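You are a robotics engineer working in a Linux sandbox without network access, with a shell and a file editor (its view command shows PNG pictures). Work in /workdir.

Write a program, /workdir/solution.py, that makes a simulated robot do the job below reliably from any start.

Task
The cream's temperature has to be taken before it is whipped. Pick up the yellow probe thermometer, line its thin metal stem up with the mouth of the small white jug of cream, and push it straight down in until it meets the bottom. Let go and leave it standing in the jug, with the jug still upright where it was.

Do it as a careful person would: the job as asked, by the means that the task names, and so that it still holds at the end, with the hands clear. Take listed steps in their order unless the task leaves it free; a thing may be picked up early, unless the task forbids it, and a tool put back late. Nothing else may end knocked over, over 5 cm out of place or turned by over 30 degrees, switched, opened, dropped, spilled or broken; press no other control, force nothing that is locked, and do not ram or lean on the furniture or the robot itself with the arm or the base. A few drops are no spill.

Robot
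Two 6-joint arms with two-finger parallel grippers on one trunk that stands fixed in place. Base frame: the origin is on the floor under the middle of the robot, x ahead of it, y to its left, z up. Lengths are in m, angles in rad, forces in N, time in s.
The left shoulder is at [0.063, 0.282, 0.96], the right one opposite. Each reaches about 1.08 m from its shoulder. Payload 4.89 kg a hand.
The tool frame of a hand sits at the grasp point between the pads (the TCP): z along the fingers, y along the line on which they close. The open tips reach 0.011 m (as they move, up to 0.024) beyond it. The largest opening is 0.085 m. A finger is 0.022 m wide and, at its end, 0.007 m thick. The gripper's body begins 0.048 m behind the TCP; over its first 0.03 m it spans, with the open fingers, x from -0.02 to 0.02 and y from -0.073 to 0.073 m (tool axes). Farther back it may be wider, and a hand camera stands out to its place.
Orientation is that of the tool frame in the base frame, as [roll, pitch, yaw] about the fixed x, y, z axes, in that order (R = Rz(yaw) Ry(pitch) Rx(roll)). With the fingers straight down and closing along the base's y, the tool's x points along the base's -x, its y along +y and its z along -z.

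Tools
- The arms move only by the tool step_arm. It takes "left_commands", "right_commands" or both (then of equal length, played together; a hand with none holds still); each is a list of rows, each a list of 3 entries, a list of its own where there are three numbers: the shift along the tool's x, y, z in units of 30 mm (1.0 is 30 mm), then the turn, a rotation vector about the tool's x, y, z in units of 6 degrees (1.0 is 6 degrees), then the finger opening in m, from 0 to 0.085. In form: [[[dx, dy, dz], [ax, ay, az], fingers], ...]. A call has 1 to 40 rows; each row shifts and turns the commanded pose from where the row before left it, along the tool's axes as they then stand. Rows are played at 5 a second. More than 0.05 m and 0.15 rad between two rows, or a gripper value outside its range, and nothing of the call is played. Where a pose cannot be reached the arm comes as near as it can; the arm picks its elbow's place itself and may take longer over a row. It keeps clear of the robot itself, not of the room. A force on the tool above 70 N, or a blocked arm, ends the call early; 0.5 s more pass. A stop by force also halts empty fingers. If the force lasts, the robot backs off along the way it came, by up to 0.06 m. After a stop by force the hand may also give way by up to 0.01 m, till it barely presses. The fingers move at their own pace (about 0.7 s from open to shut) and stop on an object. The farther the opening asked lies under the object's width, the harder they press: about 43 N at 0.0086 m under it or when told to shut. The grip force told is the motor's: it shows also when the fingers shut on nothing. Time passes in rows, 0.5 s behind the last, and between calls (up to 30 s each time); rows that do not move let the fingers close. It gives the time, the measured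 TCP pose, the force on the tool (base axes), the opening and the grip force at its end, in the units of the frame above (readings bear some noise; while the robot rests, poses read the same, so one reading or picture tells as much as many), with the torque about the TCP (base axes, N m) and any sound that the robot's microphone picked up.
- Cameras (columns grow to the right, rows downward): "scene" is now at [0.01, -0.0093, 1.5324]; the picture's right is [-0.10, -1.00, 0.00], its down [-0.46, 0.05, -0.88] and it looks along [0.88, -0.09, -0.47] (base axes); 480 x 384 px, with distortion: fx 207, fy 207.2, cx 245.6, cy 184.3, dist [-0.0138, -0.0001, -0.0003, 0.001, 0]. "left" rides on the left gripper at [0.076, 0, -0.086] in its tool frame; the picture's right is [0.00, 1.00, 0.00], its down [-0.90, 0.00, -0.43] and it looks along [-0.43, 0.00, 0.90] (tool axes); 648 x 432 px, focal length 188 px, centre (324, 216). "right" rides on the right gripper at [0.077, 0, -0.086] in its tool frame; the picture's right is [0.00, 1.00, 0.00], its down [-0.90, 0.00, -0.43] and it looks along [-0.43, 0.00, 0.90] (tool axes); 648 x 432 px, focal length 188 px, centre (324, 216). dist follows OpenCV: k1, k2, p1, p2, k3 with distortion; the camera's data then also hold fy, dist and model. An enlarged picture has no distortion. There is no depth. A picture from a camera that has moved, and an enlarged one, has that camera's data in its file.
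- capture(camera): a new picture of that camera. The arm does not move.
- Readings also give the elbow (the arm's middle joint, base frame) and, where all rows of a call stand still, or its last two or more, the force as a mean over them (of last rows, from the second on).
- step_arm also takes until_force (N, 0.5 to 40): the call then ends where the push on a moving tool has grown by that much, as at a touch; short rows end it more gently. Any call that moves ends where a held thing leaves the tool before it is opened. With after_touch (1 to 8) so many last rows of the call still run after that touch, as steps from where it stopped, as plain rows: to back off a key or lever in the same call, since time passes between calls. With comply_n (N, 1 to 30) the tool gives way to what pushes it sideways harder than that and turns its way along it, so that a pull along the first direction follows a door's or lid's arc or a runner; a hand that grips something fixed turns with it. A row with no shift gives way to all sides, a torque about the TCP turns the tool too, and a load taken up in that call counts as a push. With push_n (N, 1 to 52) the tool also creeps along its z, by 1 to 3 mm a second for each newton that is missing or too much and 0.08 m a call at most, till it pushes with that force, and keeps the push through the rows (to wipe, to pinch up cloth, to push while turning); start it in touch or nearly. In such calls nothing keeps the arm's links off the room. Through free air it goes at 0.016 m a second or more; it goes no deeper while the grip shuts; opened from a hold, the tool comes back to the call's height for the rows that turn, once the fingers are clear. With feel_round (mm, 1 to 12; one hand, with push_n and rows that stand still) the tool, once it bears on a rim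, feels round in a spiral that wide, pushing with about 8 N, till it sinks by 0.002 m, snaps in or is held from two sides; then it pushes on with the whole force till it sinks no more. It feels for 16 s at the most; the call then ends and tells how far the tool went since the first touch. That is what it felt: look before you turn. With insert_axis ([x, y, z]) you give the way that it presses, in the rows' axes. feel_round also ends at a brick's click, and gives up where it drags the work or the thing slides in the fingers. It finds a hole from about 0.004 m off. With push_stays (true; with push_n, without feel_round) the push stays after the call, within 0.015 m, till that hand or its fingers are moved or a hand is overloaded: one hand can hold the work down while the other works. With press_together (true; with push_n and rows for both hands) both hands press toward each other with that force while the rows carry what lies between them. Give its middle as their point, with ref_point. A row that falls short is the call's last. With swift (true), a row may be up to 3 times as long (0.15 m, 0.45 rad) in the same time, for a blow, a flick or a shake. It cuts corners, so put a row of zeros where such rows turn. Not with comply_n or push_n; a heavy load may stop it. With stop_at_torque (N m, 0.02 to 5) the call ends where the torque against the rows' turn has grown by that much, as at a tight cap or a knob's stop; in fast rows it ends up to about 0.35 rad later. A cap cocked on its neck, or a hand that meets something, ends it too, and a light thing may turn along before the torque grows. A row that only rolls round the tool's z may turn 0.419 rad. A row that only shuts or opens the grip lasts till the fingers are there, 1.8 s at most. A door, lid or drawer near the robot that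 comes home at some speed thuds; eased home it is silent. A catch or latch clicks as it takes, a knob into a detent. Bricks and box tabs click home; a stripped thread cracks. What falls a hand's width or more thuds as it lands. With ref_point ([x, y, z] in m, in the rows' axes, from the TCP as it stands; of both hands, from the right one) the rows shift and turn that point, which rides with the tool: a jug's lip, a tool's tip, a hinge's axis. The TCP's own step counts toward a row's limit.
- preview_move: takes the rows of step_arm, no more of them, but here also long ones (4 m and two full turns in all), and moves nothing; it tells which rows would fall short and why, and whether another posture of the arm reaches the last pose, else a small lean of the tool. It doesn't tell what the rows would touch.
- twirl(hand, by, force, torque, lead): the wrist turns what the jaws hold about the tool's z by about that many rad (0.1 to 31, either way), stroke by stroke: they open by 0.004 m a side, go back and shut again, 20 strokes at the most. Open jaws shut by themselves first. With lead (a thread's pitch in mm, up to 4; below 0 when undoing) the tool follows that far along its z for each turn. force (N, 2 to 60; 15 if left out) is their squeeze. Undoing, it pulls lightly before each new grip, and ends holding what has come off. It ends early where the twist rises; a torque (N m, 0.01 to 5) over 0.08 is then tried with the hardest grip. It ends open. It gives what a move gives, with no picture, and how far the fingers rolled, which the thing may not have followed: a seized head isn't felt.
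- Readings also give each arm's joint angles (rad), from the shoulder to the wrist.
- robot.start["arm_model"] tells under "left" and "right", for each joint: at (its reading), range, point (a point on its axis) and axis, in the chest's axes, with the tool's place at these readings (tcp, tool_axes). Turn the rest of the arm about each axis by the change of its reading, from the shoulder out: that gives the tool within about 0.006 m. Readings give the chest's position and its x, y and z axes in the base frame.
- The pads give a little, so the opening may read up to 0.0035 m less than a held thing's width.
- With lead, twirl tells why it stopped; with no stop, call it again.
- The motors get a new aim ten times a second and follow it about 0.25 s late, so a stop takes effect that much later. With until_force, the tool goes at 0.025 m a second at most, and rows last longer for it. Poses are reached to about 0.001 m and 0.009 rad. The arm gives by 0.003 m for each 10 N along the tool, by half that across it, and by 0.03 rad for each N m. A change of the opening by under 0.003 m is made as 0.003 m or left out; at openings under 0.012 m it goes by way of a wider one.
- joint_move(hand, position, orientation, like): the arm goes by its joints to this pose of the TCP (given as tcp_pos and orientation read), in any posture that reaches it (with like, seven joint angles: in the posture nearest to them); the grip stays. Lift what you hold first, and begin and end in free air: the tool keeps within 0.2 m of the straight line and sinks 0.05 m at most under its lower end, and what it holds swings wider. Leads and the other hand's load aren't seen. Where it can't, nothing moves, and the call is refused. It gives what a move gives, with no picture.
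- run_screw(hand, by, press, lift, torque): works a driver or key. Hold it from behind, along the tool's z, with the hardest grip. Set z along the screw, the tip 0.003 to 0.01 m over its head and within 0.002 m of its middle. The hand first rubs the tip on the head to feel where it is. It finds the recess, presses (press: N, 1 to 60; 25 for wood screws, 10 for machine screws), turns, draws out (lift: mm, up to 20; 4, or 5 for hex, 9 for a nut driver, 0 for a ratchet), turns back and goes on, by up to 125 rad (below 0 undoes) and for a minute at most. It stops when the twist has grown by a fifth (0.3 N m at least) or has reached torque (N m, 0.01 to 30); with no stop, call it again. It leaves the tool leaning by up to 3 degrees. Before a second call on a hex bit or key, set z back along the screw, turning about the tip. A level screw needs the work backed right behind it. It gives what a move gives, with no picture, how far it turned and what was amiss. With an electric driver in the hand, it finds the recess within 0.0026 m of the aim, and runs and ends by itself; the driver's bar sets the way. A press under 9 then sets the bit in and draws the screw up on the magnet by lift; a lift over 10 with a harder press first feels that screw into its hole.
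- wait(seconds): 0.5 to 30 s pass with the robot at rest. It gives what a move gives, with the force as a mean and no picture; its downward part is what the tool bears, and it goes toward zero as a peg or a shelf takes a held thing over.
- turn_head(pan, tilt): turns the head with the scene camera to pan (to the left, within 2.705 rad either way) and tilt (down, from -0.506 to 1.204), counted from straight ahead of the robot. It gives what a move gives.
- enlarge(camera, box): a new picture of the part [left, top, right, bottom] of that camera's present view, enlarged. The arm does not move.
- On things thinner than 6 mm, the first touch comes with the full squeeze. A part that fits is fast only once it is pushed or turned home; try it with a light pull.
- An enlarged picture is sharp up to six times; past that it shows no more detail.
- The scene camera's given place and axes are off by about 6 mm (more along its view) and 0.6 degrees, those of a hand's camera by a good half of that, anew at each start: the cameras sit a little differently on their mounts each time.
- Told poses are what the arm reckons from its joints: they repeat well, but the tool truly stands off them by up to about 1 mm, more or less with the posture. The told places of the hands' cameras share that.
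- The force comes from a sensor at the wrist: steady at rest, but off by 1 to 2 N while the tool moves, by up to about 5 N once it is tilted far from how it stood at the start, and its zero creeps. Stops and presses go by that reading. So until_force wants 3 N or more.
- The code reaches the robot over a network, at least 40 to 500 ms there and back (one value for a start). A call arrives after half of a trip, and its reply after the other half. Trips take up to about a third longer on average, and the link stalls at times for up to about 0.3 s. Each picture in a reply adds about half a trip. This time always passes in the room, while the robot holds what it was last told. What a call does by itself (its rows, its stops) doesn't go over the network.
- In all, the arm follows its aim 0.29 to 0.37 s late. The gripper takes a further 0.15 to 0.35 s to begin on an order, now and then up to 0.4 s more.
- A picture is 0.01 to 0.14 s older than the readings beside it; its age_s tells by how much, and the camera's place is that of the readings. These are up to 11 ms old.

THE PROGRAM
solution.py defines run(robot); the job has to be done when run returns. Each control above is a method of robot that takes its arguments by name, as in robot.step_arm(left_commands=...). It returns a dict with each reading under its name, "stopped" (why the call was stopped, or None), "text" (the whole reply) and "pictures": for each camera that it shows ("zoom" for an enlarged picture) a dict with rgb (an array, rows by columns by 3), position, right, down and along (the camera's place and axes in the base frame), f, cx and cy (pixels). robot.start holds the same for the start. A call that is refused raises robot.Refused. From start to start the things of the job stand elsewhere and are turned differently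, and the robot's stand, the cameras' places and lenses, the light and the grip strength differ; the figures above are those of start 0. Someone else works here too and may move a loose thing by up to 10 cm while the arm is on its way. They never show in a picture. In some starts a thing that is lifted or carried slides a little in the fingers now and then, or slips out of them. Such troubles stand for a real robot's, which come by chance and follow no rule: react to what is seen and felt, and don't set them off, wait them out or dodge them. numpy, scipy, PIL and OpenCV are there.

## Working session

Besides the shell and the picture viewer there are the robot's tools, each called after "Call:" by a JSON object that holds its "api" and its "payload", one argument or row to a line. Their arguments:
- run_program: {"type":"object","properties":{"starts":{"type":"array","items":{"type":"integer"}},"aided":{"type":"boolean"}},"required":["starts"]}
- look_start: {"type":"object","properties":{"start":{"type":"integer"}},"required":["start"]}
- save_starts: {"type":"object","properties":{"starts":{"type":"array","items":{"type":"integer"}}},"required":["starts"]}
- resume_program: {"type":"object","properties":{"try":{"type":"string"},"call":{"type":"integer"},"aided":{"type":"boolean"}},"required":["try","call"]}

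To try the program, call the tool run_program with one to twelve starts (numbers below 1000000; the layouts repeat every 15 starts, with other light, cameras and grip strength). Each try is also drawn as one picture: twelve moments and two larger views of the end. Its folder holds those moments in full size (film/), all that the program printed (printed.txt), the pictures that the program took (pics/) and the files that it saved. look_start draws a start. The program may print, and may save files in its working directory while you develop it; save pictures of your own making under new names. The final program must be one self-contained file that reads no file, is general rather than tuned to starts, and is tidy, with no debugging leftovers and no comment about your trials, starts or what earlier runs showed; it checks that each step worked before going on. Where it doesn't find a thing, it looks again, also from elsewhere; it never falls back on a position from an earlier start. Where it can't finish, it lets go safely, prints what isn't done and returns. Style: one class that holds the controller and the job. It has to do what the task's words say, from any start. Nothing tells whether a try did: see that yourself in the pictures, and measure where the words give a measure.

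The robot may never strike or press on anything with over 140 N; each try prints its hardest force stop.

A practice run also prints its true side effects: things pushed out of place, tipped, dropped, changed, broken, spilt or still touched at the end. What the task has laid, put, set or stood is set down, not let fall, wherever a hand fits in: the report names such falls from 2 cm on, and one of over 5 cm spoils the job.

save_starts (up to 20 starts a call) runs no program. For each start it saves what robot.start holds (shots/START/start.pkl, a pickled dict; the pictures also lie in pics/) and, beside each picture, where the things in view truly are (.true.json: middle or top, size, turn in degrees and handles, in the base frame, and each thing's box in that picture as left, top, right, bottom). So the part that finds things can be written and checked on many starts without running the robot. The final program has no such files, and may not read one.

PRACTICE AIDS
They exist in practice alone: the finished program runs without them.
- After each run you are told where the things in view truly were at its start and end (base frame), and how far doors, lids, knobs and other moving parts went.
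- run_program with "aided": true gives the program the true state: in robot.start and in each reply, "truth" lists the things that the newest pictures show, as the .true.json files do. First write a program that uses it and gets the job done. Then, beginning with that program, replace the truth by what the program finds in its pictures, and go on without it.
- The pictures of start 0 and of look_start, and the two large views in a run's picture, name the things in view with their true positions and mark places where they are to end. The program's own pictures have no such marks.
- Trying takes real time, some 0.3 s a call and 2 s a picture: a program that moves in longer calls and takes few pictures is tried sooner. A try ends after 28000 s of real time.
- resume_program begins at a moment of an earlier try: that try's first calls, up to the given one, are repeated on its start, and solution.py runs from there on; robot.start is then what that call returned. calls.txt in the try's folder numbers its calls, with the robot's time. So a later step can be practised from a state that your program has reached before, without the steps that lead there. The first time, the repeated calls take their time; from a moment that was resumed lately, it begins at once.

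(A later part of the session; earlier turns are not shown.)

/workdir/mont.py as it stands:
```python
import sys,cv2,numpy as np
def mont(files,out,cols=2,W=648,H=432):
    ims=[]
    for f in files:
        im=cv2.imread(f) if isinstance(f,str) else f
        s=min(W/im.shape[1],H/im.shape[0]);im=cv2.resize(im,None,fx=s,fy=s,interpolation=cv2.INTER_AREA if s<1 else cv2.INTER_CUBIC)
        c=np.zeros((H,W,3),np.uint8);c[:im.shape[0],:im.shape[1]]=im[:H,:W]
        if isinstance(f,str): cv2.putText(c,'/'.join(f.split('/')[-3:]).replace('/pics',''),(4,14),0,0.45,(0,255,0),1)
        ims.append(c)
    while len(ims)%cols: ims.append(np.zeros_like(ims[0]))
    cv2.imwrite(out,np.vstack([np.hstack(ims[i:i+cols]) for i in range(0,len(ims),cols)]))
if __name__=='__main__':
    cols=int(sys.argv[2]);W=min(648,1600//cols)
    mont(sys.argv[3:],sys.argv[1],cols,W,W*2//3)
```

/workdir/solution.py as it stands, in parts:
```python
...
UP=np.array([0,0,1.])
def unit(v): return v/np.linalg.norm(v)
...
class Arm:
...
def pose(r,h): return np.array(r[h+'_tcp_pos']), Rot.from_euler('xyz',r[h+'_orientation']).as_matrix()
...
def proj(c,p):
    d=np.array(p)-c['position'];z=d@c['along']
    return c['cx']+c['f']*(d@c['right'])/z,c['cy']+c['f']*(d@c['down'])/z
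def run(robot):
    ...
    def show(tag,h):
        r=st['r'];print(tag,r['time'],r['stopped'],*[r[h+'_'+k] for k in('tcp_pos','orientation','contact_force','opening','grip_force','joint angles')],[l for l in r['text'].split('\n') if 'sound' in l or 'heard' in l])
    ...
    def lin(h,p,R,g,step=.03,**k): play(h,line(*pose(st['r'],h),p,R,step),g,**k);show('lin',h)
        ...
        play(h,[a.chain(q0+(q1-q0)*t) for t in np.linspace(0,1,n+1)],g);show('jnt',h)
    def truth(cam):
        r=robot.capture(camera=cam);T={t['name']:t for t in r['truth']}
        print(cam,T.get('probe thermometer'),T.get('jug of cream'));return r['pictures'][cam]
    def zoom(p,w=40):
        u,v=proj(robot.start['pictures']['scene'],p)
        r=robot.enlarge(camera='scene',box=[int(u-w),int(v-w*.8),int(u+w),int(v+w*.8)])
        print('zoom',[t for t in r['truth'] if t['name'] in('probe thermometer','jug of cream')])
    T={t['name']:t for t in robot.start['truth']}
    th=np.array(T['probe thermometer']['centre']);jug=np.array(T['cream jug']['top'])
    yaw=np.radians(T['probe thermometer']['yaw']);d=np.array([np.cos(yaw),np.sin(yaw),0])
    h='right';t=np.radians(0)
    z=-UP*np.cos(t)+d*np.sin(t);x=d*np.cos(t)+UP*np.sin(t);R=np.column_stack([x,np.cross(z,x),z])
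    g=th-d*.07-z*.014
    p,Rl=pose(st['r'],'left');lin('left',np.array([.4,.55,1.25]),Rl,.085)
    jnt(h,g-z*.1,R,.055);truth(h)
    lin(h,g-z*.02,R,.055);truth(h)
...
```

View /workdir/m.png

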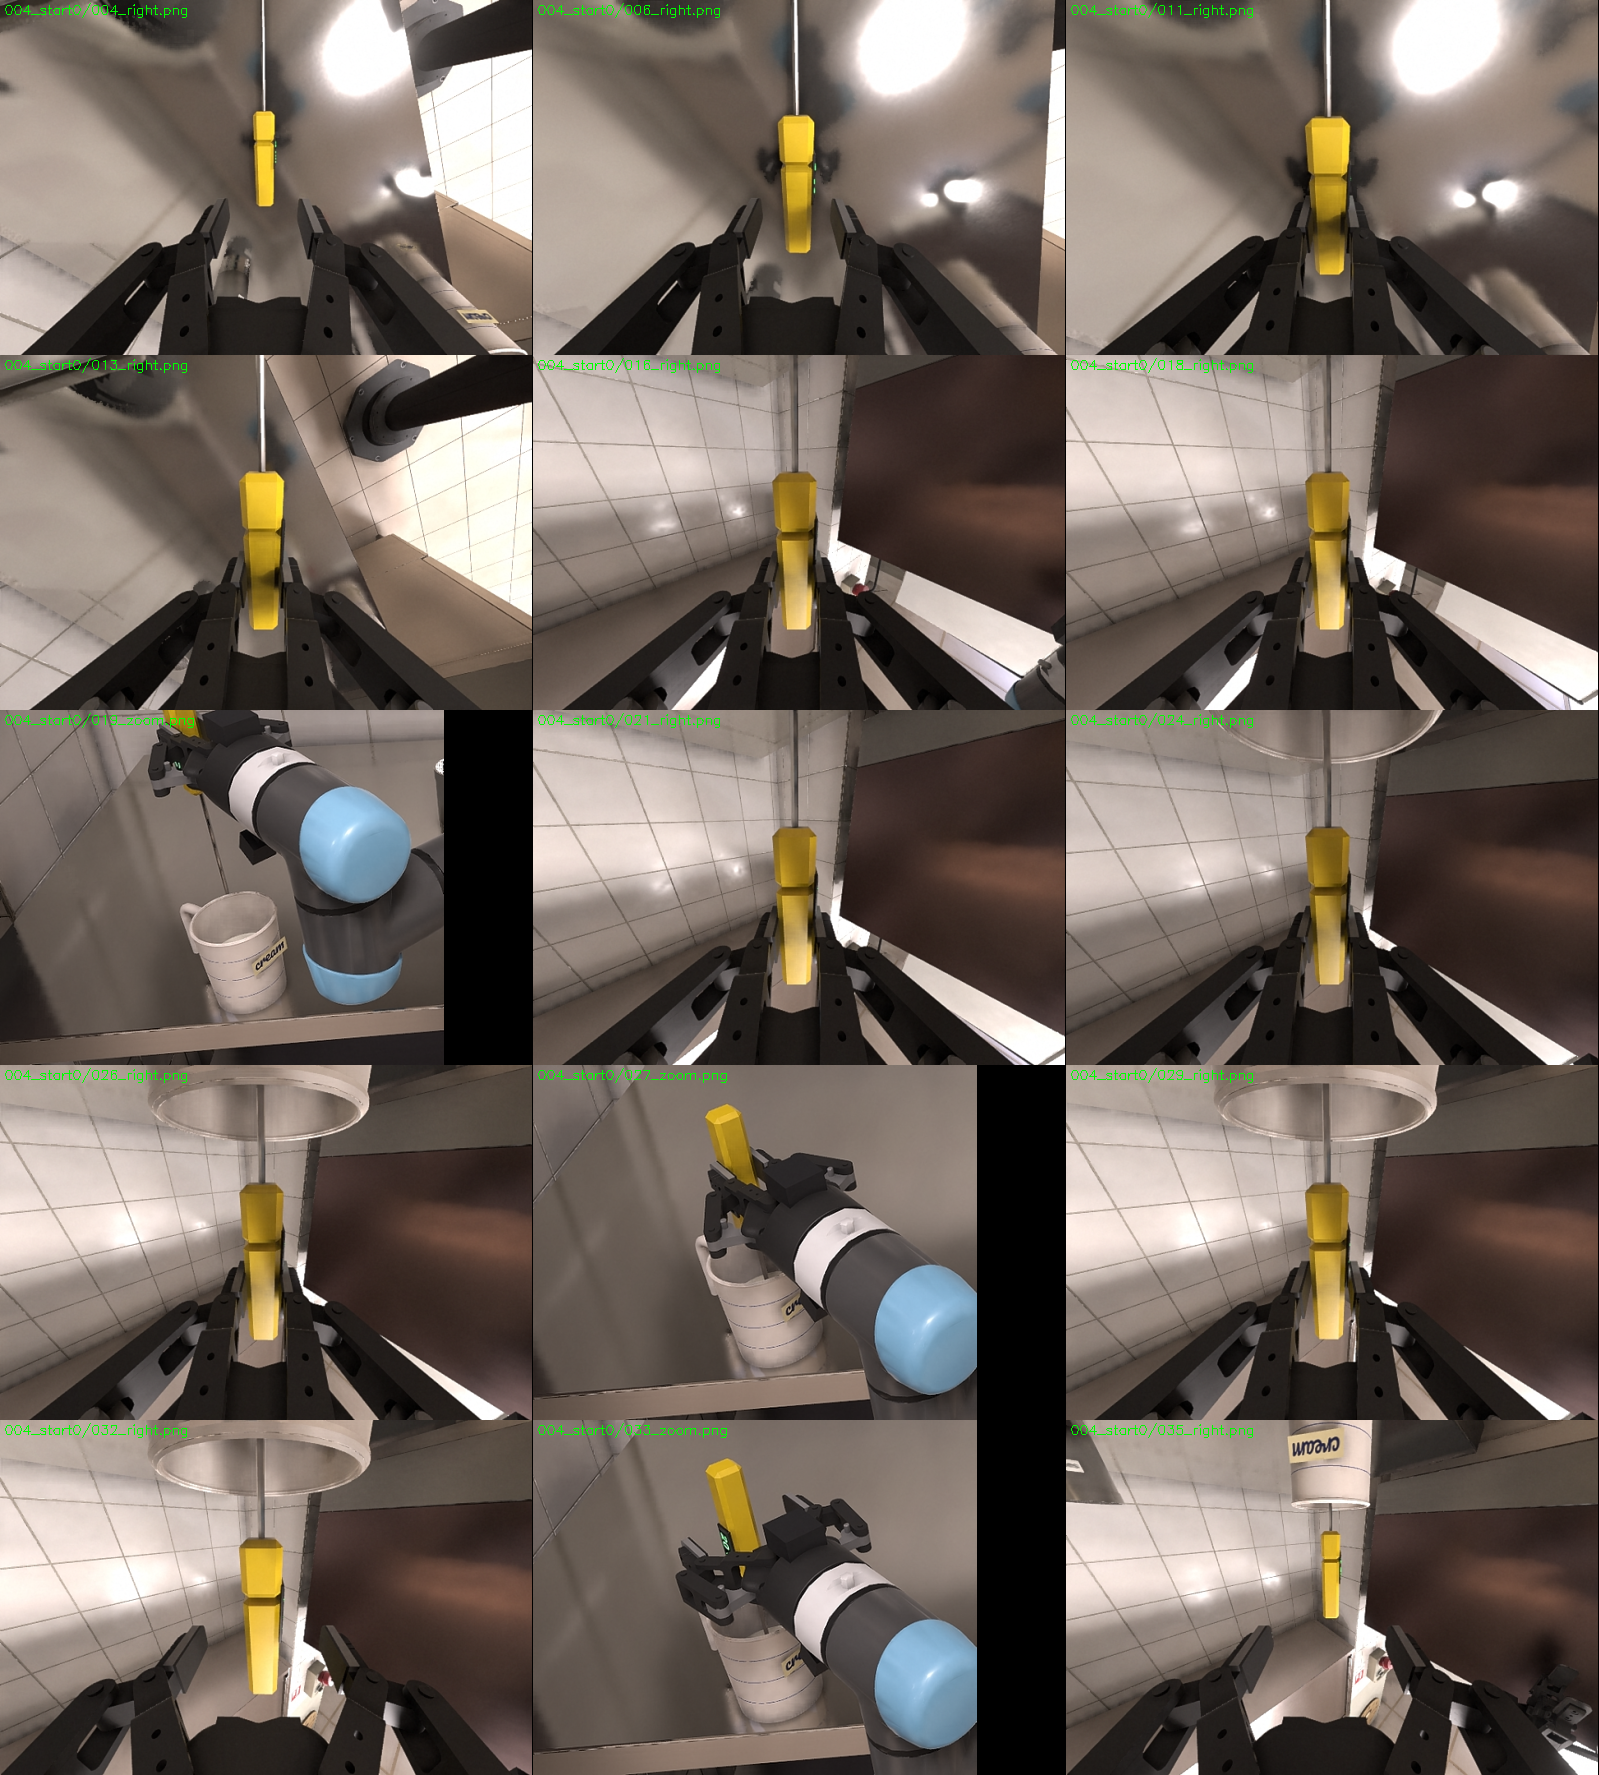

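```bash
cd /workdir; cat runs/004_start0/calls.txt | sed -n 12,20p; cp solution.py exp1.py; python3 - <<'E'
s=open('exp1.py').read()
i=s.index("    T={t['name']:t for t in robot.start['truth']}")
s=s[:i].replace("u,v=proj(robot.start['pictures']['scene'],p)","u,v=160,225")+'''
    h='right';p,R=pose(st['r'],h);z=R[:,2]
    tip=np.array([.2,0,.014]);tp=p+R@tip
    R=Rot.from_rotvec(np.radians(4)*unit(R[:,1]+R[:,2]*.7)).as_matrix()@R
    top=tp+[.012,-.008,0]-R@tip
    lin(h,top,R,0.);truth(h)
    lin(h,top-UP*.125,R,0.,step=.01,until_force=4);truth(h)
    lin(h,top-UP*.15,R,0.,step=.002,until_force=4);truth(h);zoom(0,50)
    p,R=pose(st['r'],h)
    lin(h,p,R,.03);truth(h)
    lin(h,p,R,.085);truth(h);zoom(0,50)
    lin(h,p-z*.12,R,.085,step=.008);truth(h);zoom(0,50)
    st['r']=robot.wait(seconds=20);show('end',h);truth(h);zoom(0,50)
'''
open('solution.py','w').write(s)
E
```

```text
12 22.2 s step_arm
13 22.3 s capture
14 23.5 s step_arm
15 23.6 s capture
16 23.7 s enlarge
17 26.9 s step_arm
18 27.0 s capture
19 30.4 s step_arm
20 30.5 s capture
```

Call:
{"api": "resume_program", "payload": {
  "try": "004_start0",
  "call": 15,
  "aided": true
}}

```text
start 0: the program ran to its end; ended at 62 s after 18 calls; force stops 0; side effects: probe was not pressed home; picture: runs/005_start0/film.png
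truly, at the start (base frame, m): probe thermometer middle [0.811, -0.224, 0.882], turned -122.0 degrees; cream jug top [0.7, 0.273, 0.874], turned -122.0 degrees; cream whipper whisk middle [0.801, -0.478, 1.192], turned to 0.0 degrees (shut 0.0, open 360.0); jug of cream middle [0.712, 0.292, 0.925], turned -122.0 degrees; whipper bowl middle [0.843, -0.493, 0.969], turned -90.0 degrees
truly, at the end (base frame, m): probe thermometer middle [0.735, 0.293, 0.981], turned -151.0 degrees; cream jug top [0.699, 0.273, 0.874], turned -122.0 degrees; jug of cream middle [0.711, 0.292, 0.925], turned -122.0 degrees
truly, parts that move: cream whipper whisk turns from 0 (shut) to 360 (open) degrees: 0 at the start, 0 to 0 on the way, 0 at the end
': -122.0, 'tilt': 0, 'foot_top_z': [0.87, 0.98], 'handles': [[0.743, 0.343, 0.93]]}
lin 36.7 None [0.7153, 0.2574, 1.0758] [2.426, 1.503, -3.135] [2.3, 0.2, 0.1] 0.0851 0.0 [0.637, 0.977, 0.0, 1.157, 3.653, 1.484, 0.04] []
right {'name': 'probe thermometer', 'centre': [0.735, 0.293, 0.981], 'size': [0.26, 0.024, 0.024], 'yaw': -151.0, 'tilt': 56, 'foot_top_z': [0.867, 1.096]} {'name': 'jug of cream', 'centre': [0.711, 0.292, 0.925], 'size': [0.136, 0.09, 0.11], 'yaw': -122.0, 'tilt': 0, 'foot_top_z': [0.87, 0.98], 'handles': [[0.743, 0.343, 0.93]]}
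zoom [{'name': 'probe thermometer', 'centre': [0.735, 0.293, 0.981], 'size': [0.26, 0.024, 0.024], 'yaw': -151.0, 'tilt': 56, 'foot_top_z': [0.867, 1.096]}, {'name': 'jug of cream', 'centre': [0.711, 0.292, 0.925], 'size': [0.136, 0.09, 0.11], 'yaw': -122.0, 'tilt': 0, 'foot_top_z': [0.87, 0.98], 'handles': [[0.743, 0.343, 0.93]]}]
lin 41.0 None [0.6255, 0.1784, 1.0755] [2.428, 1.503, -3.135] [3.3, 0.0, -1.1] 0.0851 0.1 [0.62, 0.752, 0.0, 1.623, 3.894, 1.466, 0.04] []
right {'name': 'probe thermometer', 'centre': [0.735, 0.293, 0.981], 'size': [0.26, 0.024, 0.024], 'yaw': -151.0, 'tilt': 56, 'foot_top_z': [0.867, 1.096]} {'name': 'jug of cream', 'centre': [0.711, 0.292, 0.925], 'size': [0.136, 0.09, 0.11], 'yaw': -122.0, 'tilt': 0, 'foot_top_z': [0.87, 0.98], 'handles': [[0.743, 0.343, 0.93]]}
zoom [{'name': 'probe thermometer', 'centre': [0.735, 0.293, 0.981], 'size': [0.26, 0.024, 0.024], 'yaw': -151.0, 'tilt': 56, 'foot_top_z': [0.867, 1.096]}, {'name': 'jug of cream', 'centre': [0.711, 0.292, 0.925], 'size': [0.136, 0.09, 0.11], 'yaw': -122.0, 'tilt': 0, 'foot_top_z': [0.87, 0.98], 'handles': [[0.743, 0.343, 0.93]]}]
end 61.9 None [0.6255, 0.1785, 1.0758] [2.426, 1.503, -3.135] [3.1, -0.1, -1.0] 0.0851 0.0 [0.62, 0.75, 0.0, 1.623, 3.894, 1.466, 0.04] []
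right {'name': 'probe thermometer', 'centre': [0.735, 0.293, 0.981], 'size': [0.26, 0.024, 0.024], 'yaw': -151.0, 'tilt': 56, 'foot_top_z': [0.867, 1.096]} {'name': 'jug of cream', 'centre': [0.711, 0.292, 0.925], 'size': [0.136, 0.09, 0.11], 'yaw': -122.0, 'tilt': 0, 'foot_top_z': [0.87, 0.98], 'handles': [[0.743, 0.343, 0.93]]}
zoom [{'name': 'probe thermometer', 'centre': [0.735, 0.293, 0.981], 'size': [0.26, 0.024, 0.024], 'yaw': -151.0, 'tilt': 56, 'foot_top_z': [0.867, 1.096]}, {'name': 'jug of cream', 'centre': [0.711, 0.292, 0.925], 'size': [0.136, 0.09, 0.11], 'yaw': -122.0, 'tilt': 0, 'foot_top_z': [0.87, 0.98], 'handles': [[0.743, 0.343, 0.93]]}]
```

```bash
cd /workdir; cat > pr.sh <<'E'
sed -E "s/'size': \[[^]]*\], //g; s/'name': //g; s/, 'handles.*//; s/stopped in row ([0-9]+).*as the tool got/STOP\1/; s/\{'jug of cream', 'centre': /JUG/; s/\{'probe thermometer', 'centre': /TH/" $1/printed.txt | grep -v ^zoom | cut -c1-200
E
sh pr.sh runs/005_start0; P=runs/005_start0/pics; python3 mont.py m.png 3 $(ls $P/*zoom.png | tail -3) $(ls $P/*right.png | tail -3)
```

```text
lin 24.6 None [0.7159, 0.2577, 1.2134] [2.571, 1.499, -2.99] [2.3, 0.3, -1.6] 0.0241 42.9 [0.637, 0.82, 0.0, 1.065, 3.395, 1.484, 0.033] []
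right TH[0.721, 0.266, 1.142], 'yaw': -171.0, 'tilt': 87, 'foot_top_z': [1.011, 1.272]} JUG[0.712, 0.292, 0.925], 'yaw': -122.0, 'tilt': 0, 'foot_top_z': [0.87, 0.98]
lin 30.4 None [0.7158, 0.2568, 1.0907] [2.567, 1.499, -2.993] [2.2, 0.4, -1.0] 0.0241 42.5 [0.635, 0.953, 0.0, 1.155, 3.62, 1.484, 0.033] []
right TH[0.721, 0.265, 1.019], 'yaw': -171.0, 'tilt': 87, 'foot_top_z': [0.888, 1.149]} JUG[0.712, 0.292, 0.925], 'yaw': -122.0, 'tilt': 0, 'foot_top_z': [0.87, 0.98]
lin 33.3 STOP11 [0.7153, 0.2574, 1.0758] [2.424, 1.503, -3.136] [3.0, 0.6, 0.5] 0.0241 42.6 [0.637, 0.977, 0.0, 1.157, 3.653, 1.484, 0.04] []
right TH[0.72, 0.267, 1.004], 'yaw': -180.0, 'tilt': 87, 'foot_top_z': [0.873, 1.135]} JUG[0.712, 0.292, 0.925], 'yaw': -122.0, 'tilt': 0, 'foot_top_z': [0.87, 0.98]
lin 35.0 None [0.7153, 0.2574, 1.0758] [2.426, 1.503, -3.135] [2.5, 0.5, 0.5] 0.03 0.2 [0.637, 0.977, 0.0, 1.157, 3.653, 1.484, 0.04] []
right TH[0.731, 0.289, 0.985], 'yaw': -152.0, 'tilt': 59, 'foot_top_z': [0.867, 1.103]} JUG[0.712, 0.292, 0.925], 'yaw': -122.0, 'tilt': 0, 'foot_top_z': [0.87, 0.98]
lin 36.7 None [0.7153, 0.2574, 1.0758] [2.426, 1.503, -3.135] [2.3, 0.2, 0.1] 0.0851 0.0 [0.637, 0.977, 0.0, 1.157, 3.653, 1.484, 0.04] []
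right TH[0.735, 0.293, 0.981], 'yaw': -151.0, 'tilt': 56, 'foot_top_z': [0.867, 1.096]} JUG[0.711, 0.292, 0.925], 'yaw': -122.0, 'tilt': 0, 'foot_top_z': [0.87, 0.98]
lin 41.0 None [0.6255, 0.1784, 1.0755] [2.428, 1.503, -3.135] [3.3, 0.0, -1.1] 0.0851 0.1 [0.62, 0.752, 0.0, 1.623, 3.894, 1.466, 0.04] []
right TH[0.735, 0.293, 0.981], 'yaw': -151.0, 'tilt': 56, 'foot_top_z': [0.867, 1.096]} JUG[0.711, 0.292, 0.925], 'yaw': -122.0, 'tilt': 0, 'foot_top_z': [0.87, 0.98]
end 61.9 None [0.6255, 0.1785, 1.0758] [2.426, 1.503, -3.135] [3.1, -0.1, -1.0] 0.0851 0.0 [0.62, 0.75, 0.0, 1.623, 3.894, 1.466, 0.04] []
right TH[0.735, 0.293, 0.981], 'yaw': -151.0, 'tilt': 56, 'foot_top_z': [0.867, 1.096]} JUG[0.711, 0.292, 0.925], 'yaw': -122.0, 'tilt': 0, 'foot_top_z': [0.87, 0.98]
```

View /workdir/m.png

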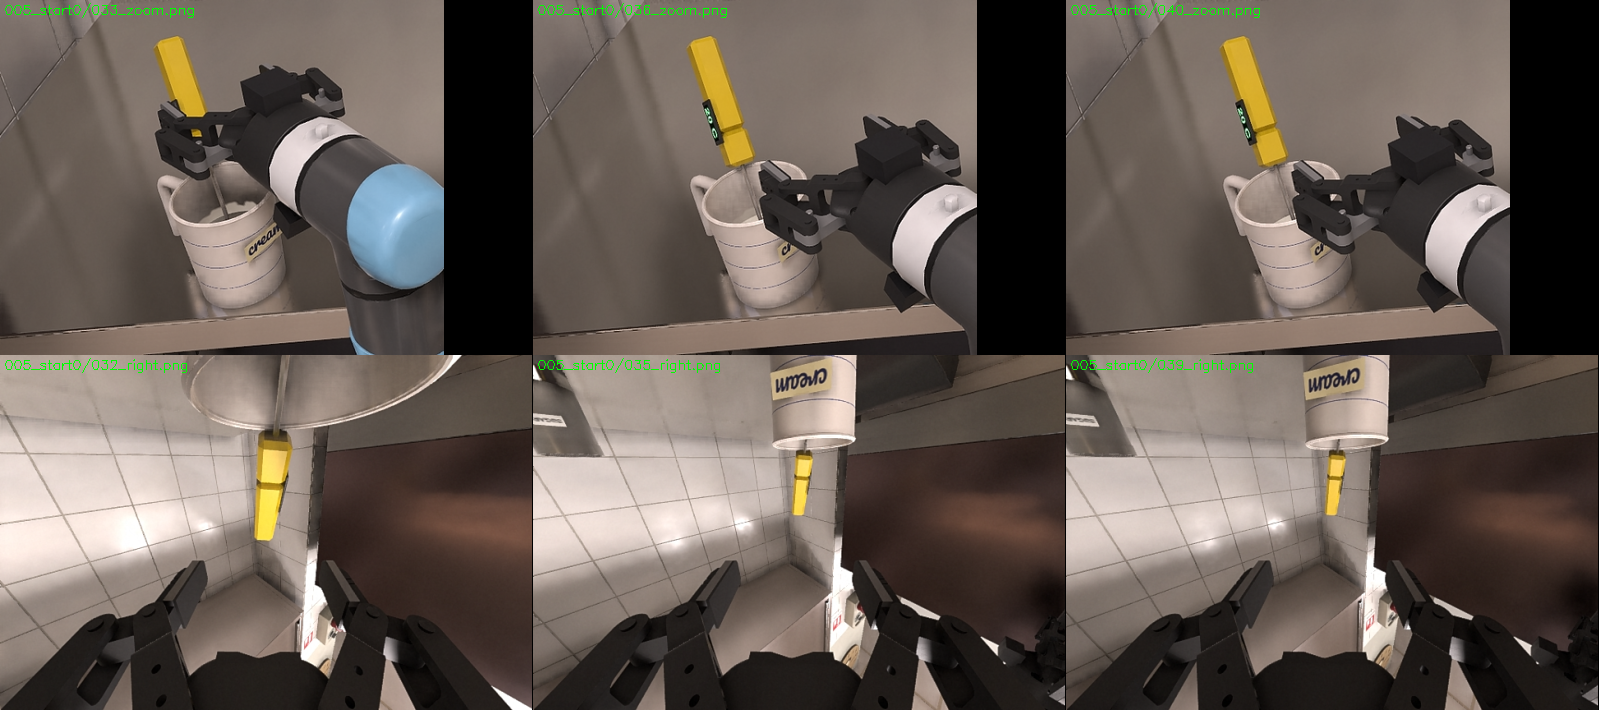

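```bash
cd /workdir; python3 - <<'E'
s=open('exp1.py').read()
i=s.index("    T={t['name']:t for t in robot.start['truth']}")
s=s[:i].replace("u,v=proj(robot.start['pictures']['scene'],p)","u,v=160,225")+'''
    h='right';p,R=pose(st['r'],h);z=R[:,2]
    top=p
    lin(h,top-UP*.132,R,0.,step=.01,until_force=4);truth(h)
    def step(dz):
        r=robot.step_arm(right_commands=[[(R.T@UP*dz/.03).tolist(),[0,0,0],0.]]+[[[0,0,0],[0,0,0],0.]]*4);st['r']=r
        T={t['name']:t for t in r['truth']}
        print(dz,r['right_tcp_pos'],r.get('right_mean force'),r['right_wrist_torque'],r['stopped'],T['probe thermometer']['foot_top_z'],T['probe thermometer']['tilt'],[k for k in r if 'sound' in k or 'hear' in k])
    for i in range(12): step(-.001)
    print(st['r']['text'])
    for i in range(16): step(.001)
'''
open('solution.py','w').write(s)
E
```

```text
(no output)
```

Call:
{"api": "resume_program", "payload": {
  "try": "004_start0",
  "call": 15,
  "aided": true
}}

```text
start 0: the program ran to its end; ended at 79 s after 30 calls; force stops 0; side effects: probe is still touched; picture: runs/006_start0/film.png
truly, at the start (base frame, m): probe thermometer middle [0.811, -0.224, 0.882], turned -122.0 degrees; cream jug top [0.7, 0.273, 0.874], turned -122.0 degrees; cream whipper whisk middle [0.801, -0.478, 1.192], turned to 0.0 degrees (shut 0.0, open 360.0); jug of cream middle [0.712, 0.292, 0.925], turned -122.0 degrees; whipper bowl middle [0.843, -0.493, 0.969], turned -90.0 degrees
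truly, at the end (base frame, m): probe thermometer middle [0.7, 0.273, 1.014], turned 1.0 degrees; cream jug top [0.7, 0.273, 0.874], turned -122.0 degrees; jug of cream middle [0.712, 0.292, 0.925], turned -122.0 degrees
truly, parts that move: cream whipper whisk turns from 0 (shut) to 360 (open) degrees: 0 at the start, 0 to 0 on the way, 0 at the end
0.64, 9.03] [-0.06, 0.01, 0.21] None [0.874, 1.134] 90 []
time: 50.8
left_tcp_pos: [0.3989, 0.5498, 1.2501]
left_orientation: [-3.14, 0.002, -3.142]
left_contact_force: [0.1, -0.4, 0.2]
left_mean force: [-0.09, -0.29, 0.21]
left_wrist_torque: [0.08, 0.01, -0.01]
left_opening: 0.0851
left_grip_force: 0.1
left_joint angles: [-0.745, -0.318, 0.0, 1.555, 1.237, 1.569, -0.744]
left_elbow: [-0.0331, 0.3252, 1.3642]
right_tcp_pos: [0.6892, 0.2638, 1.0751]
right_orientation: [-0.25, 1.564, 0.473]
right_contact_force: [1.2, -0.6, 9.4]
right_mean force: [1.39, -0.64, 9.03]
right_wrist_torque: [-0.06, 0.01, 0.21]
right_opening: 0.0241
right_grip_force: 43.1
right_joint angles: [0.668, 0.983, 0.0, 1.19, 3.751, 1.517, -0.002]
right_elbow: [0.333, -0.1951, 1.1958]
right joints allow a turn about the tool's z of: [2.967, -2.967]
chest position: [-0.0002, -0.0001, 0.9599]
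chest axes: [[1.0, 0.0, 0.0002], [0.0, 1.0, 0.0001], [-0.0002, -0.0001, 1.0]]
head pan, tilt: [-0.098, 0.485]
0.001 [0.6894, 0.2635, 1.0751] [1.48, -0.09, 7.57] [0.03, 0.02, 0.15] None [0.874, 1.134] 90 []
0.001 [0.6896, 0.2637, 1.0751] [1.67, -0.14, 5.72] [0.06, -0.05, 0.19] None [0.874, 1.134] 90 []
0.001 [0.6893, 0.2636, 1.0751] [2.04, 0.21, 3.74] [0.08, -0.1, 0.18] None [0.874, 1.134] 90 []
0.001 [0.6892, 0.2636, 1.0751] [2.32, 0.39, 2.31] [0.11, -0.18, 0.24] None [0.874, 1.134] 90 []
0.001 [0.6898, 0.2638, 1.0751] [2.19, 0.71, 0.65] [0.08, -0.07, 0.2] None [0.874, 1.134] 90 []
0.001 [0.6898, 0.264, 1.0761] [2.44, 0.44, -0.98] [0.01, -0.07, 0.18] None [0.875, 1.135] 90 []
0.001 [0.6898, 0.2639, 1.0768] [2.84, 0.21, -1.1] [0.03, -0.09, 0.27] None [0.876, 1.136] 90 []
0.001 [0.6898, 0.264, 1.0781] [2.98, 0.24, -1.16] [0.01, -0.07, 0.22] None [0.877, 1.137] 90 []
0.001 [0.69, 0.264, 1.0792] [2.84, 0.28, -0.96] [0.01, -0.07, 0.26] None [0.878, 1.138] 90 []
0.001 [0.6899, 0.2642, 1.0799] [3.0, 0.63, -1.4] [0.03, -0.09, 0.2] None [0.878, 1.138] 90 []
0.001 [0.6898, 0.2642, 1.0812] [2.87, 0.38, -1.4] [0.0, -0.05, 0.25] None [0.88, 1.14] 90 []
0.001 [0.6898, 0.264, 1.082] [2.68, 0.26, -1.46] [0.05, -0.12, 0.2] None [0.88, 1.14] 90 []
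0.001 [0.6901, 0.264, 1.0832] [2.54, 0.06, -1.75] [0.07, -0.14, 0.22] None [0.882, 1.142] 90 []
0.001 [0.69, 0.2641, 1.0839] [2.72, 0.3, -1.82] [0.09, -0.18, 0.17] None [0.882, 1.142] 90 []
0.001 [0.69, 0.264, 1.0848] [2.99, 0.19, -1.86] [0.07, -0.15, 0.26] None [0.883, 1.143] 90 []
0.001 [0.6901, 0.2642, 1.0863] [3.07, 0.41, -1.88] [0.07, -0.14, 0.26] None [0.884, 1.145] 90 []
```

```bash
cd /workdir; sh pr.sh runs/006_start0 | head -18
```

```text
lin 29.7 None [0.6894, 0.2642, 1.082] [-0.782, 1.569, -0.059] [2.5, 0.2, -1.5] 0.0241 42.0 [0.668, 0.97, 0.0, 1.19, 3.733, 1.517, -0.002] []
right TH[0.7, 0.273, 1.011], 'yaw': -2.0, 'tilt': 90, 'foot_top_z': [0.881, 1.141]} JUG[0.712, 0.292, 0.925], 'yaw': -122.0, 'tilt': 0, 'foot_top_z': [0.87, 0.98]
-0.001 [0.6895, 0.2642, 1.081] [2.57, 0.69, -1.25] [0.04, -0.12, 0.19] None [0.88, 1.14] 90 []
-0.001 [0.6896, 0.2642, 1.0797] [2.42, 0.74, -1.06] [0.04, -0.11, 0.17] None [0.878, 1.139] 90 []
-0.001 [0.6894, 0.2642, 1.0788] [2.4, 0.53, -0.97] [-0.01, -0.07, 0.21] None [0.877, 1.137] 90 []
-0.001 [0.6894, 0.2642, 1.0788] [2.42, 0.5, -0.94] [0.01, -0.09, 0.2] None [0.877, 1.137] 90 []
-0.001 [0.6892, 0.2644, 1.0774] [2.43, 0.18, -0.73] [0.01, -0.08, 0.27] None [0.876, 1.136] 90 []
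-0.001 [0.6895, 0.2641, 1.0766] [2.68, 0.17, -0.82] [-0.03, -0.04, 0.27] None [0.875, 1.135] 90 []
-0.001 [0.6896, 0.2642, 1.0752] [2.92, -0.02, -0.77] [0.01, -0.08, 0.34] None [0.874, 1.134] 90 []
-0.001 [0.6894, 0.264, 1.0751] [2.78, -0.16, 1.97] [-0.02, -0.05, 0.35] None [0.874, 1.134] 90 []
-0.001 [0.6891, 0.2639, 1.0751] [2.68, -0.23, 4.21] [0.0, -0.08, 0.32] None [0.874, 1.134] 90 []
-0.001 [0.6897, 0.2636, 1.0752] [1.97, -0.1, 5.92] [0.04, -0.01, 0.27] None [0.874, 1.134] 90 []
-0.001 [0.6889, 0.2634, 1.0751] [1.83, -0.1, 7.23] [0.04, -0.05, 0.25] None [0.874, 1.134] 90 []
-0.001 [0.6892, 0.2638, 1.0751] [1.39, -0.64, 9.03] [-0.06, 0.01, 0.21] None [0.874, 1.134] 90 []
time: 50.8
left_tcp_pos: [0.3989, 0.5498, 1.2501]
left_orientation: [-3.14, 0.002, -3.142]
left_contact_force: [0.1, -0.4, 0.2]
```

```bash
cd /workdir; cat > mkexp.py <<'E'
import sys
tilt,ox,oy,press=map(float,sys.argv[1:5])
s=open('exp1.py').read()
i=s.index("    T={t['name']:t for t in robot.start['truth']}")
s=s[:i]+f'''
    h='right';p,R=pose(st['r'],h);z=R[:,2]
    def brief(tag):
        r=st['r'];T={{t['name']:t for t in r['truth']}};t=T['probe thermometer']
        print(tag,r['right_contact_force'],r['right_tcp_pos'][2],t['centre'],t['yaw'],t['tilt'],t['foot_top_z'],T['jug of cream']['centre'],[l for l in r['text'].split(chr(10)) if not l.startswith(('left','right','time','chest','head','stopped'))])
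    show=lambda a,b:brief(a)
    tip=np.array([.2,0,.014]);tp=p+R@tip
    R=Rot.from_rotvec(np.radians({tilt})*unit(R[:,1]+R[:,2]*.7)).as_matrix()@R
    top=tp+[{ox},{oy},0]-R@tip
    lin(h,top,R,0.)
    lin(h,top-UP*.125,R,0.,step=.01,until_force=4)
    lin(h,top-UP*.15,R,0.,step=.002,until_force=4)
    p,R=pose(st['r'],h)
    if {press}>0:
        st['r']=robot.step_arm(right_commands=[[(R.T@UP*-{press}/5/.03).tolist(),[0,0,0],0.]]*5+[[[0,0,0],[0,0,0],0.]]*4);brief('press')
        st['r']=robot.step_arm(right_commands=[[(R.T@UP*{press}/5/.03).tolist(),[0,0,0],0.]]*5+[[[0,0,0],[0,0,0],0.]]*2);brief('ease')
    lin(h,p,R,.03)
    lin(h,p,R,.085)
    lin(h,p-z*.12,R,.085,step=.008)
    st['r']=robot.wait(seconds=10);brief('end')
'''
open('solution.py','w').write(s)
E
python3 mkexp.py 4 .012 -.008 .006
```

```text
(no output)
```

Call:
{"api": "resume_program", "payload": {
  "try": "004_start0",
  "call": 15,
  "aided": true
}}

```text
start 0: the program ran to its end; ended at 55 s after 9 calls; force stops 0; side effects: probe was not pressed home; picture: runs/007_start0/film.png
truly, at the start (base frame, m): probe thermometer middle [0.811, -0.224, 0.882], turned -122.0 degrees; cream jug top [0.7, 0.273, 0.874], turned -122.0 degrees; cream whipper whisk middle [0.801, -0.478, 1.192], turned to 0.0 degrees (shut 0.0, open 360.0); jug of cream middle [0.712, 0.292, 0.925], turned -122.0 degrees; whipper bowl middle [0.843, -0.493, 0.969], turned -90.0 degrees
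truly, at the end (base frame, m): probe thermometer middle [0.736, 0.292, 0.981], turned -151.0 degrees; cream jug top [0.701, 0.272, 0.874], turned -121.0 degrees; jug of cream middle [0.712, 0.292, 0.925], turned -121.0 degrees
truly, parts that move: cream whipper whisk turns from 0 (shut) to 360 (open) degrees: 0 at the start, 0 to 0 on the way, 0 at the end
lin [2.4, 0.0, -1.8] 1.2139 [0.721, 0.266, 1.142] -170.0 87 [1.011, 1.273] [0.712, 0.292, 0.925] []
lin [2.3, -0.2, -1.1] 1.0892 [0.721, 0.266, 1.017] -177.0 87 [0.887, 1.148] [0.712, 0.292, 0.925] []
lin [2.7, 0.5, 0.2] 1.0759 [0.721, 0.267, 1.004] -178.0 87 [0.873, 1.135] [0.712, 0.292, 0.925] []
press [2.1, -0.8, 10.1] 1.0758 [0.72, 0.267, 1.004] -179.0 87 [0.873, 1.135] [0.712, 0.292, 0.925] []
ease [2.5, -0.6, 0.2] 1.0758 [0.721, 0.267, 1.004] -178.0 87 [0.873, 1.135] [0.712, 0.292, 0.925] []
lin [2.6, -0.5, -0.6] 1.0758 [0.736, 0.292, 0.981] -151.0 56 [0.867, 1.096] [0.712, 0.292, 0.925] []
lin [2.3, -0.7, -0.4] 1.0761 [0.736, 0.292, 0.981] -151.0 56 [0.867, 1.096] [0.712, 0.292, 0.925] []
lin [2.7, 0.6, -1.0] 1.0764 [0.736, 0.292, 0.981] -151.0 56 [0.867, 1.096] [0.712, 0.292, 0.925] []
end [2.5, 0.3, -0.8] 1.0766 [0.736, 0.292, 0.981] -151.0 56 [0.867, 1.096] [0.712, 0.292, 0.925] []
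```

```bash
cd /workdir; python3 mkexp.py 2 0 0 .006
```

```text
(no output)
```

Call:
{"api": "resume_program", "payload": {
  "try": "004_start0",
  "call": 15,
  "aided": true
}}

```text
start 0: the program ran to its end; ended at 55 s after 9 calls; force stops 0; side effects: probe was not pressed home; picture: runs/008_start0/film.png
truly, at the start (base frame, m): probe thermometer middle [0.811, -0.224, 0.882], turned -122.0 degrees; cream jug top [0.7, 0.273, 0.874], turned -122.0 degrees; cream whipper whisk middle [0.801, -0.478, 1.192], turned to 0.0 degrees (shut 0.0, open 360.0); jug of cream middle [0.712, 0.292, 0.925], turned -122.0 degrees; whipper bowl middle [0.843, -0.493, 0.969], turned -90.0 degrees
truly, at the end (base frame, m): probe thermometer middle [0.735, 0.291, 0.981], turned -153.0 degrees; cream jug top [0.699, 0.272, 0.874], turned -122.0 degrees; jug of cream middle [0.711, 0.292, 0.925], turned -122.0 degrees
truly, parts that move: cream whipper whisk turns from 0 (shut) to 360 (open) degrees: 0 at the start, 0 to 0 on the way, 0 at the end
lin [2.2, -0.3, -1.7] 1.2142 [0.705, 0.273, 1.142] -170.0 88 [1.012, 1.273] [0.712, 0.292, 0.925] []
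lin [2.4, 0.5, -1.1] 1.0894 [0.704, 0.274, 1.018] -171.0 88 [0.887, 1.148] [0.712, 0.292, 0.925] []
lin [3.0, 0.8, 0.7] 1.0759 [0.704, 0.274, 1.004] -172.0 89 [0.874, 1.134] [0.712, 0.292, 0.925] []
press [2.3, -0.1, 10.4] 1.0757 [0.704, 0.273, 1.004] -176.0 89 [0.874, 1.134] [0.712, 0.292, 0.925] []
ease [2.5, -0.7, 0.4] 1.0757 [0.704, 0.274, 1.004] -180.0 89 [0.874, 1.134] [0.712, 0.292, 0.925] []
lin [2.2, 0.0, -0.2] 1.0757 [0.756, 0.305, 0.979] -151.0 43 [0.881, 1.077] [0.722, 0.299, 0.927] []
lin [2.3, 0.4, -0.4] 1.0762 [0.735, 0.291, 0.981] -153.0 56 [0.867, 1.096] [0.711, 0.292, 0.925] []
lin [2.4, 0.7, -0.6] 1.0755 [0.735, 0.291, 0.981] -153.0 56 [0.867, 1.096] [0.711, 0.292, 0.925] []
end [2.5, 0.7, -0.6] 1.0756 [0.735, 0.291, 0.981] -153.0 56 [0.867, 1.096] [0.711, 0.292, 0.925] []
```

```bash
cd /workdir; python3 mkexp.py 0 .012 -.008 .006
```

```text
(no output)
```

Call:
{"api": "resume_program", "payload": {
  "try": "004_start0",
  "call": 15,
  "aided": true
}}

```text
start 0: the program ran to its end; ended at 55 s after 9 calls; force stops 0; side effects: none; picture: runs/009_start0/film.png
truly, at the start (base frame, m): probe thermometer middle [0.811, -0.224, 0.882], turned -122.0 degrees; cream jug top [0.7, 0.273, 0.874], turned -122.0 degrees; cream whipper whisk middle [0.801, -0.478, 1.192], turned to 0.0 degrees (shut 0.0, open 360.0); jug of cream middle [0.712, 0.292, 0.925], turned -122.0 degrees; whipper bowl middle [0.843, -0.493, 0.969], turned -90.0 degrees
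truly, at the end (base frame, m): probe thermometer middle [0.678, 0.238, 0.983], turned 46.0 degrees; cream jug top [0.7, 0.273, 0.874], turned -122.0 degrees; jug of cream middle [0.712, 0.292, 0.925], turned -122.0 degrees
truly, parts that move: cream whipper whisk turns from 0 (shut) to 360 (open) degrees: 0 at the start, 0 to 0 on the way, 0 at the end
lin [2.4, 0.0, -1.9] 1.2136 [0.713, 0.265, 1.142] -1.0 90 [1.012, 1.272] [0.712, 0.292, 0.925] []
lin [2.6, 0.5, -1.1] 1.089 [0.711, 0.265, 1.018] 3.0 90 [0.888, 1.148] [0.712, 0.292, 0.925] []
lin [2.7, 0.4, 0.5] 1.0755 [0.711, 0.264, 1.004] 14.0 90 [0.874, 1.134] [0.712, 0.292, 0.925] []
press [2.5, -0.2, 9.7] 1.0755 [0.711, 0.264, 1.004] 29.0 90 [0.874, 1.134] [0.712, 0.292, 0.925] []
ease [2.9, 0.0, 0.0] 1.0757 [0.711, 0.265, 1.004] 177.0 90 [0.874, 1.134] [0.712, 0.292, 0.925] []
lin [2.2, -0.3, -0.4] 1.0751 [0.7, 0.257, 1.004] 33.0 96 [0.873, 1.134] [0.712, 0.292, 0.925] []
lin [2.5, 0.3, -0.4] 1.0753 [0.689, 0.245, 1.001] 40.0 104 [0.872, 1.13] [0.712, 0.292, 0.925] []
lin [2.6, 1.0, -0.5] 1.0747 [0.677, 0.238, 0.983] 45.0 124 [0.868, 1.097] [0.712, 0.292, 0.925] []
end [2.6, 0.7, -0.6] 1.0749 [0.678, 0.238, 0.983] 46.0 124 [0.868, 1.097] [0.712, 0.292, 0.925] []
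```

```bash
cd /workdir; cat > mkexp.py <<'E'
import sys
off,lean=map(float,sys.argv[1:3])
s=open('exp1.py').read()
i=s.index("    T={t['name']:t for t in robot.start['truth']}")
s=s[:i]+f'''
    h='right';p,R=pose(st['r'],h);z=R[:,2]
    def brief(tag):
        r=st['r'];T={{t['name']:t for t in r['truth']}};t=T['probe thermometer']
        print(tag,r['right_contact_force'],r['right_tcp_pos'][2],t['centre'],t['yaw'],t['tilt'],t['foot_top_z'],T['jug of cream']['centre'],[l for l in r['text'].split(chr(10)) if not l.startswith(('left','right','time','chest','head','stopped'))])
    show=lambda a,b:brief(a)
    tip=np.array([.2,0,.014]);tp=p+R@tip
    top=p+z*{off}
    lin(h,top,R,0.)
    lin(h,top-UP*.125,R,0.,step=.01,until_force=4)
    lin(h,top-UP*.15,R,0.,step=.002,until_force=4)
    p,R=pose(st['r'],h);tp=p+R@tip
    for k in range(1,int({lean})+1):
        R1=Rot.from_rotvec(np.radians(k)*np.cross(UP,z)).as_matrix()@R
        lin(h,tp-R1@tip,R1,0.)
    p,R=pose(st['r'],h)
    lin(h,p,R,.03)
    lin(h,p,R,.085)
    lin(h,p-z*.12,R,.085,step=.008)
    for k in range(4): st['r']=robot.wait(seconds=30);brief('end')
'''
open('solution.py','w').write(s)
E
python3 mkexp.py 0.02 9
```

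```text
(no output)
```

Call:
{"api": "resume_program", "payload": {
  "try": "004_start0",
  "call": 15,
  "aided": true
}}

```text
start 0: the program ran to its end; ended at 171 s after 19 calls; force stops 0; side effects: probe was not pressed home; picture: runs/010_start0/film.png
truly, at the start (base frame, m): probe thermometer middle [0.811, -0.224, 0.882], turned -122.0 degrees; cream jug top [0.7, 0.273, 0.874], turned -122.0 degrees; cream whipper whisk middle [0.801, -0.478, 1.192], turned to 0.0 degrees (shut 0.0, open 360.0); jug of cream middle [0.712, 0.292, 0.925], turned -122.0 degrees; whipper bowl middle [0.843, -0.493, 0.969], turned -90.0 degrees
truly, at the end (base frame, m): probe thermometer middle [0.732, 0.294, 0.982], turned -149.0 degrees; cream jug top [0.699, 0.272, 0.874], turned -122.0 degrees; jug of cream middle [0.711, 0.291, 0.925], turned -122.0 degrees
truly, parts that move: cream whipper whisk turns from 0 (shut) to 360 (open) degrees: 0 at the start, 0 to 0 on the way, 0 at the end
lin [2.6, 0.0, -2.1] 1.2141 [0.715, 0.286, 1.143] -6.0 90 [1.013, 1.273] [0.712, 0.292, 0.925] []
lin [2.4, 0.2, -0.7] 1.0875 [0.715, 0.286, 1.016] 1.0 90 [0.886, 1.146] [0.712, 0.292, 0.925] []
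lin [2.3, 0.5, 0.4] 1.0755 [0.715, 0.286, 1.004] 12.0 90 [0.874, 1.134] [0.712, 0.292, 0.925] []
lin [2.0, 0.4, -0.5] 1.0756 [0.716, 0.288, 1.004] -143.0 89 [0.874, 1.134] [0.712, 0.292, 0.925] []
lin [2.4, -0.2, -0.3] 1.0757 [0.718, 0.289, 1.004] -140.0 88 [0.874, 1.134] [0.712, 0.292, 0.925] []
lin [2.1, 0.3, -1.3] 1.0761 [0.719, 0.29, 1.004] -133.0 87 [0.873, 1.134] [0.712, 0.292, 0.925] []
lin [2.1, -0.3, -0.8] 1.0762 [0.721, 0.292, 1.004] -135.0 86 [0.873, 1.134] [0.712, 0.292, 0.925] []
lin [2.1, -0.7, -0.7] 1.0759 [0.723, 0.293, 1.004] -137.0 85 [0.873, 1.134] [0.712, 0.292, 0.925] []
lin [2.3, -0.3, -1.3] 1.0761 [0.725, 0.294, 1.004] -138.0 84 [0.873, 1.134] [0.712, 0.292, 0.925] []
lin [3.0, 0.0, 1.4] 1.0759 [0.726, 0.296, 1.003] -137.0 83 [0.873, 1.134] [0.712, 0.292, 0.925] []
lin [2.9, -0.3, 2.3] 1.0759 [0.728, 0.298, 1.003] -138.0 82 [0.873, 1.133] [0.712, 0.292, 0.925] []
lin [2.0, -0.7, 2.1] 1.0753 [0.729, 0.299, 1.003] -138.0 81 [0.872, 1.133] [0.712, 0.292, 0.925] []
lin [2.3, -0.2, -0.5] 1.0745 [0.731, 0.301, 0.982] -138.0 54 [0.87, 1.095] [0.712, 0.293, 0.925] []
lin [2.5, 0.4, -0.8] 1.075 [0.729, 0.298, 0.983] -140.0 56 [0.868, 1.097] [0.711, 0.291, 0.925] []
lin [1.9, 0.0, -0.7] 1.0756 [0.732, 0.294, 0.982] -149.0 56 [0.867, 1.097] [0.711, 0.291, 0.925] []
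end [1.7, 0.0, -0.7] 1.0754 [0.732, 0.294, 0.982] -149.0 56 [0.867, 1.097] [0.711, 0.291, 0.925] []
end [2.0, -0.1, -1.2] 1.0754 [0.732, 0.294, 0.982] -149.0 56 [0.867, 1.097] [0.711, 0.291, 0.925] []
end [1.7, 0.2, -0.8] 1.0754 [0.732, 0.294, 0.982] -149.0 56 [0.867, 1.097] [0.711, 0.291, 0.925] []
end [1.9, 0.0, -1.1] 1.0754 [0.732, 0.294, 0.982] -149.0 56 [0.867, 1.097] [0.711, 0.291, 0.925] []
```

```bash
cd /workdir; python3 mkexp.py 0.03 6; sed -i 's/range(4): st/range(2): st/' solution.py
```

```text
(no output)
```

Call:
{"api": "resume_program", "payload": {
  "try": "004_start0",
  "call": 15,
  "aided": true
}}

```text
start 0: the program ran to its end; ended at 107 s after 14 calls; force stops 0; side effects: probe was not pressed home; picture: runs/011_start0/film.png
truly, at the start (base frame, m): probe thermometer middle [0.811, -0.224, 0.882], turned -122.0 degrees; cream jug top [0.7, 0.273, 0.874], turned -122.0 degrees; cream whipper whisk middle [0.801, -0.478, 1.192], turned to 0.0 degrees (shut 0.0, open 360.0); jug of cream middle [0.712, 0.292, 0.925], turned -122.0 degrees; whipper bowl middle [0.843, -0.493, 0.969], turned -90.0 degrees
truly, at the end (base frame, m): probe thermometer middle [0.731, 0.296, 0.982], turned -143.0 degrees; cream jug top [0.699, 0.272, 0.874], turned -122.0 degrees; jug of cream middle [0.711, 0.291, 0.925], turned -122.0 degrees
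truly, parts that move: cream whipper whisk turns from 0 (shut) to 360 (open) degrees: 0 at the start, 0 to 0 on the way, 0 at the end
lin [2.5, 0.3, -1.2] 1.2136 [0.723, 0.293, 1.142] 0.0 90 [1.012, 1.272] [0.712, 0.292, 0.925] []
lin [2.8, 0.1, -1.0] 1.0886 [0.722, 0.293, 1.017] 2.0 90 [0.887, 1.147] [0.712, 0.292, 0.925] []
lin [2.3, 0.4, 0.0] 1.0755 [0.722, 0.293, 1.004] 11.0 90 [0.874, 1.134] [0.712, 0.292, 0.925] []
lin [2.0, 0.5, -0.4] 1.0756 [0.724, 0.295, 1.004] -139.0 89 [0.874, 1.134] [0.712, 0.292, 0.925] []
lin [1.9, -0.1, 0.0] 1.0757 [0.725, 0.296, 1.004] -138.0 88 [0.874, 1.134] [0.712, 0.292, 0.925] []
lin [1.6, 0.1, -0.6] 1.0761 [0.727, 0.297, 1.004] -133.0 87 [0.873, 1.134] [0.712, 0.292, 0.925] []
lin [2.2, -0.1, -0.8] 1.0763 [0.729, 0.298, 1.004] -136.0 86 [0.873, 1.134] [0.712, 0.292, 0.925] []
lin [2.0, -0.8, -1.0] 1.076 [0.73, 0.301, 1.004] -136.0 85 [0.873, 1.134] [0.712, 0.292, 0.925] []
lin [1.1, -0.5, 1.3] 1.076 [0.732, 0.302, 1.004] -140.0 84 [0.873, 1.134] [0.713, 0.293, 0.925] []
lin [2.6, 0.3, -0.9] 1.0754 [0.73, 0.299, 0.983] -140.0 56 [0.868, 1.097] [0.712, 0.292, 0.925] []
lin [3.0, -0.5, -0.9] 1.076 [0.731, 0.296, 0.982] -143.0 56 [0.868, 1.097] [0.711, 0.291, 0.925] []
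lin [2.6, -0.2, -0.4] 1.0746 [0.731, 0.296, 0.982] -143.0 56 [0.868, 1.097] [0.711, 0.291, 0.925] []
end [2.8, 0.1, -0.7] 1.0746 [0.731, 0.296, 0.982] -143.0 56 [0.868, 1.097] [0.711, 0.291, 0.925] []
end [2.8, -0.3, -0.3] 1.0746 [0.731, 0.296, 0.982] -143.0 56 [0.868, 1.097] [0.711, 0.291, 0.925] []
```

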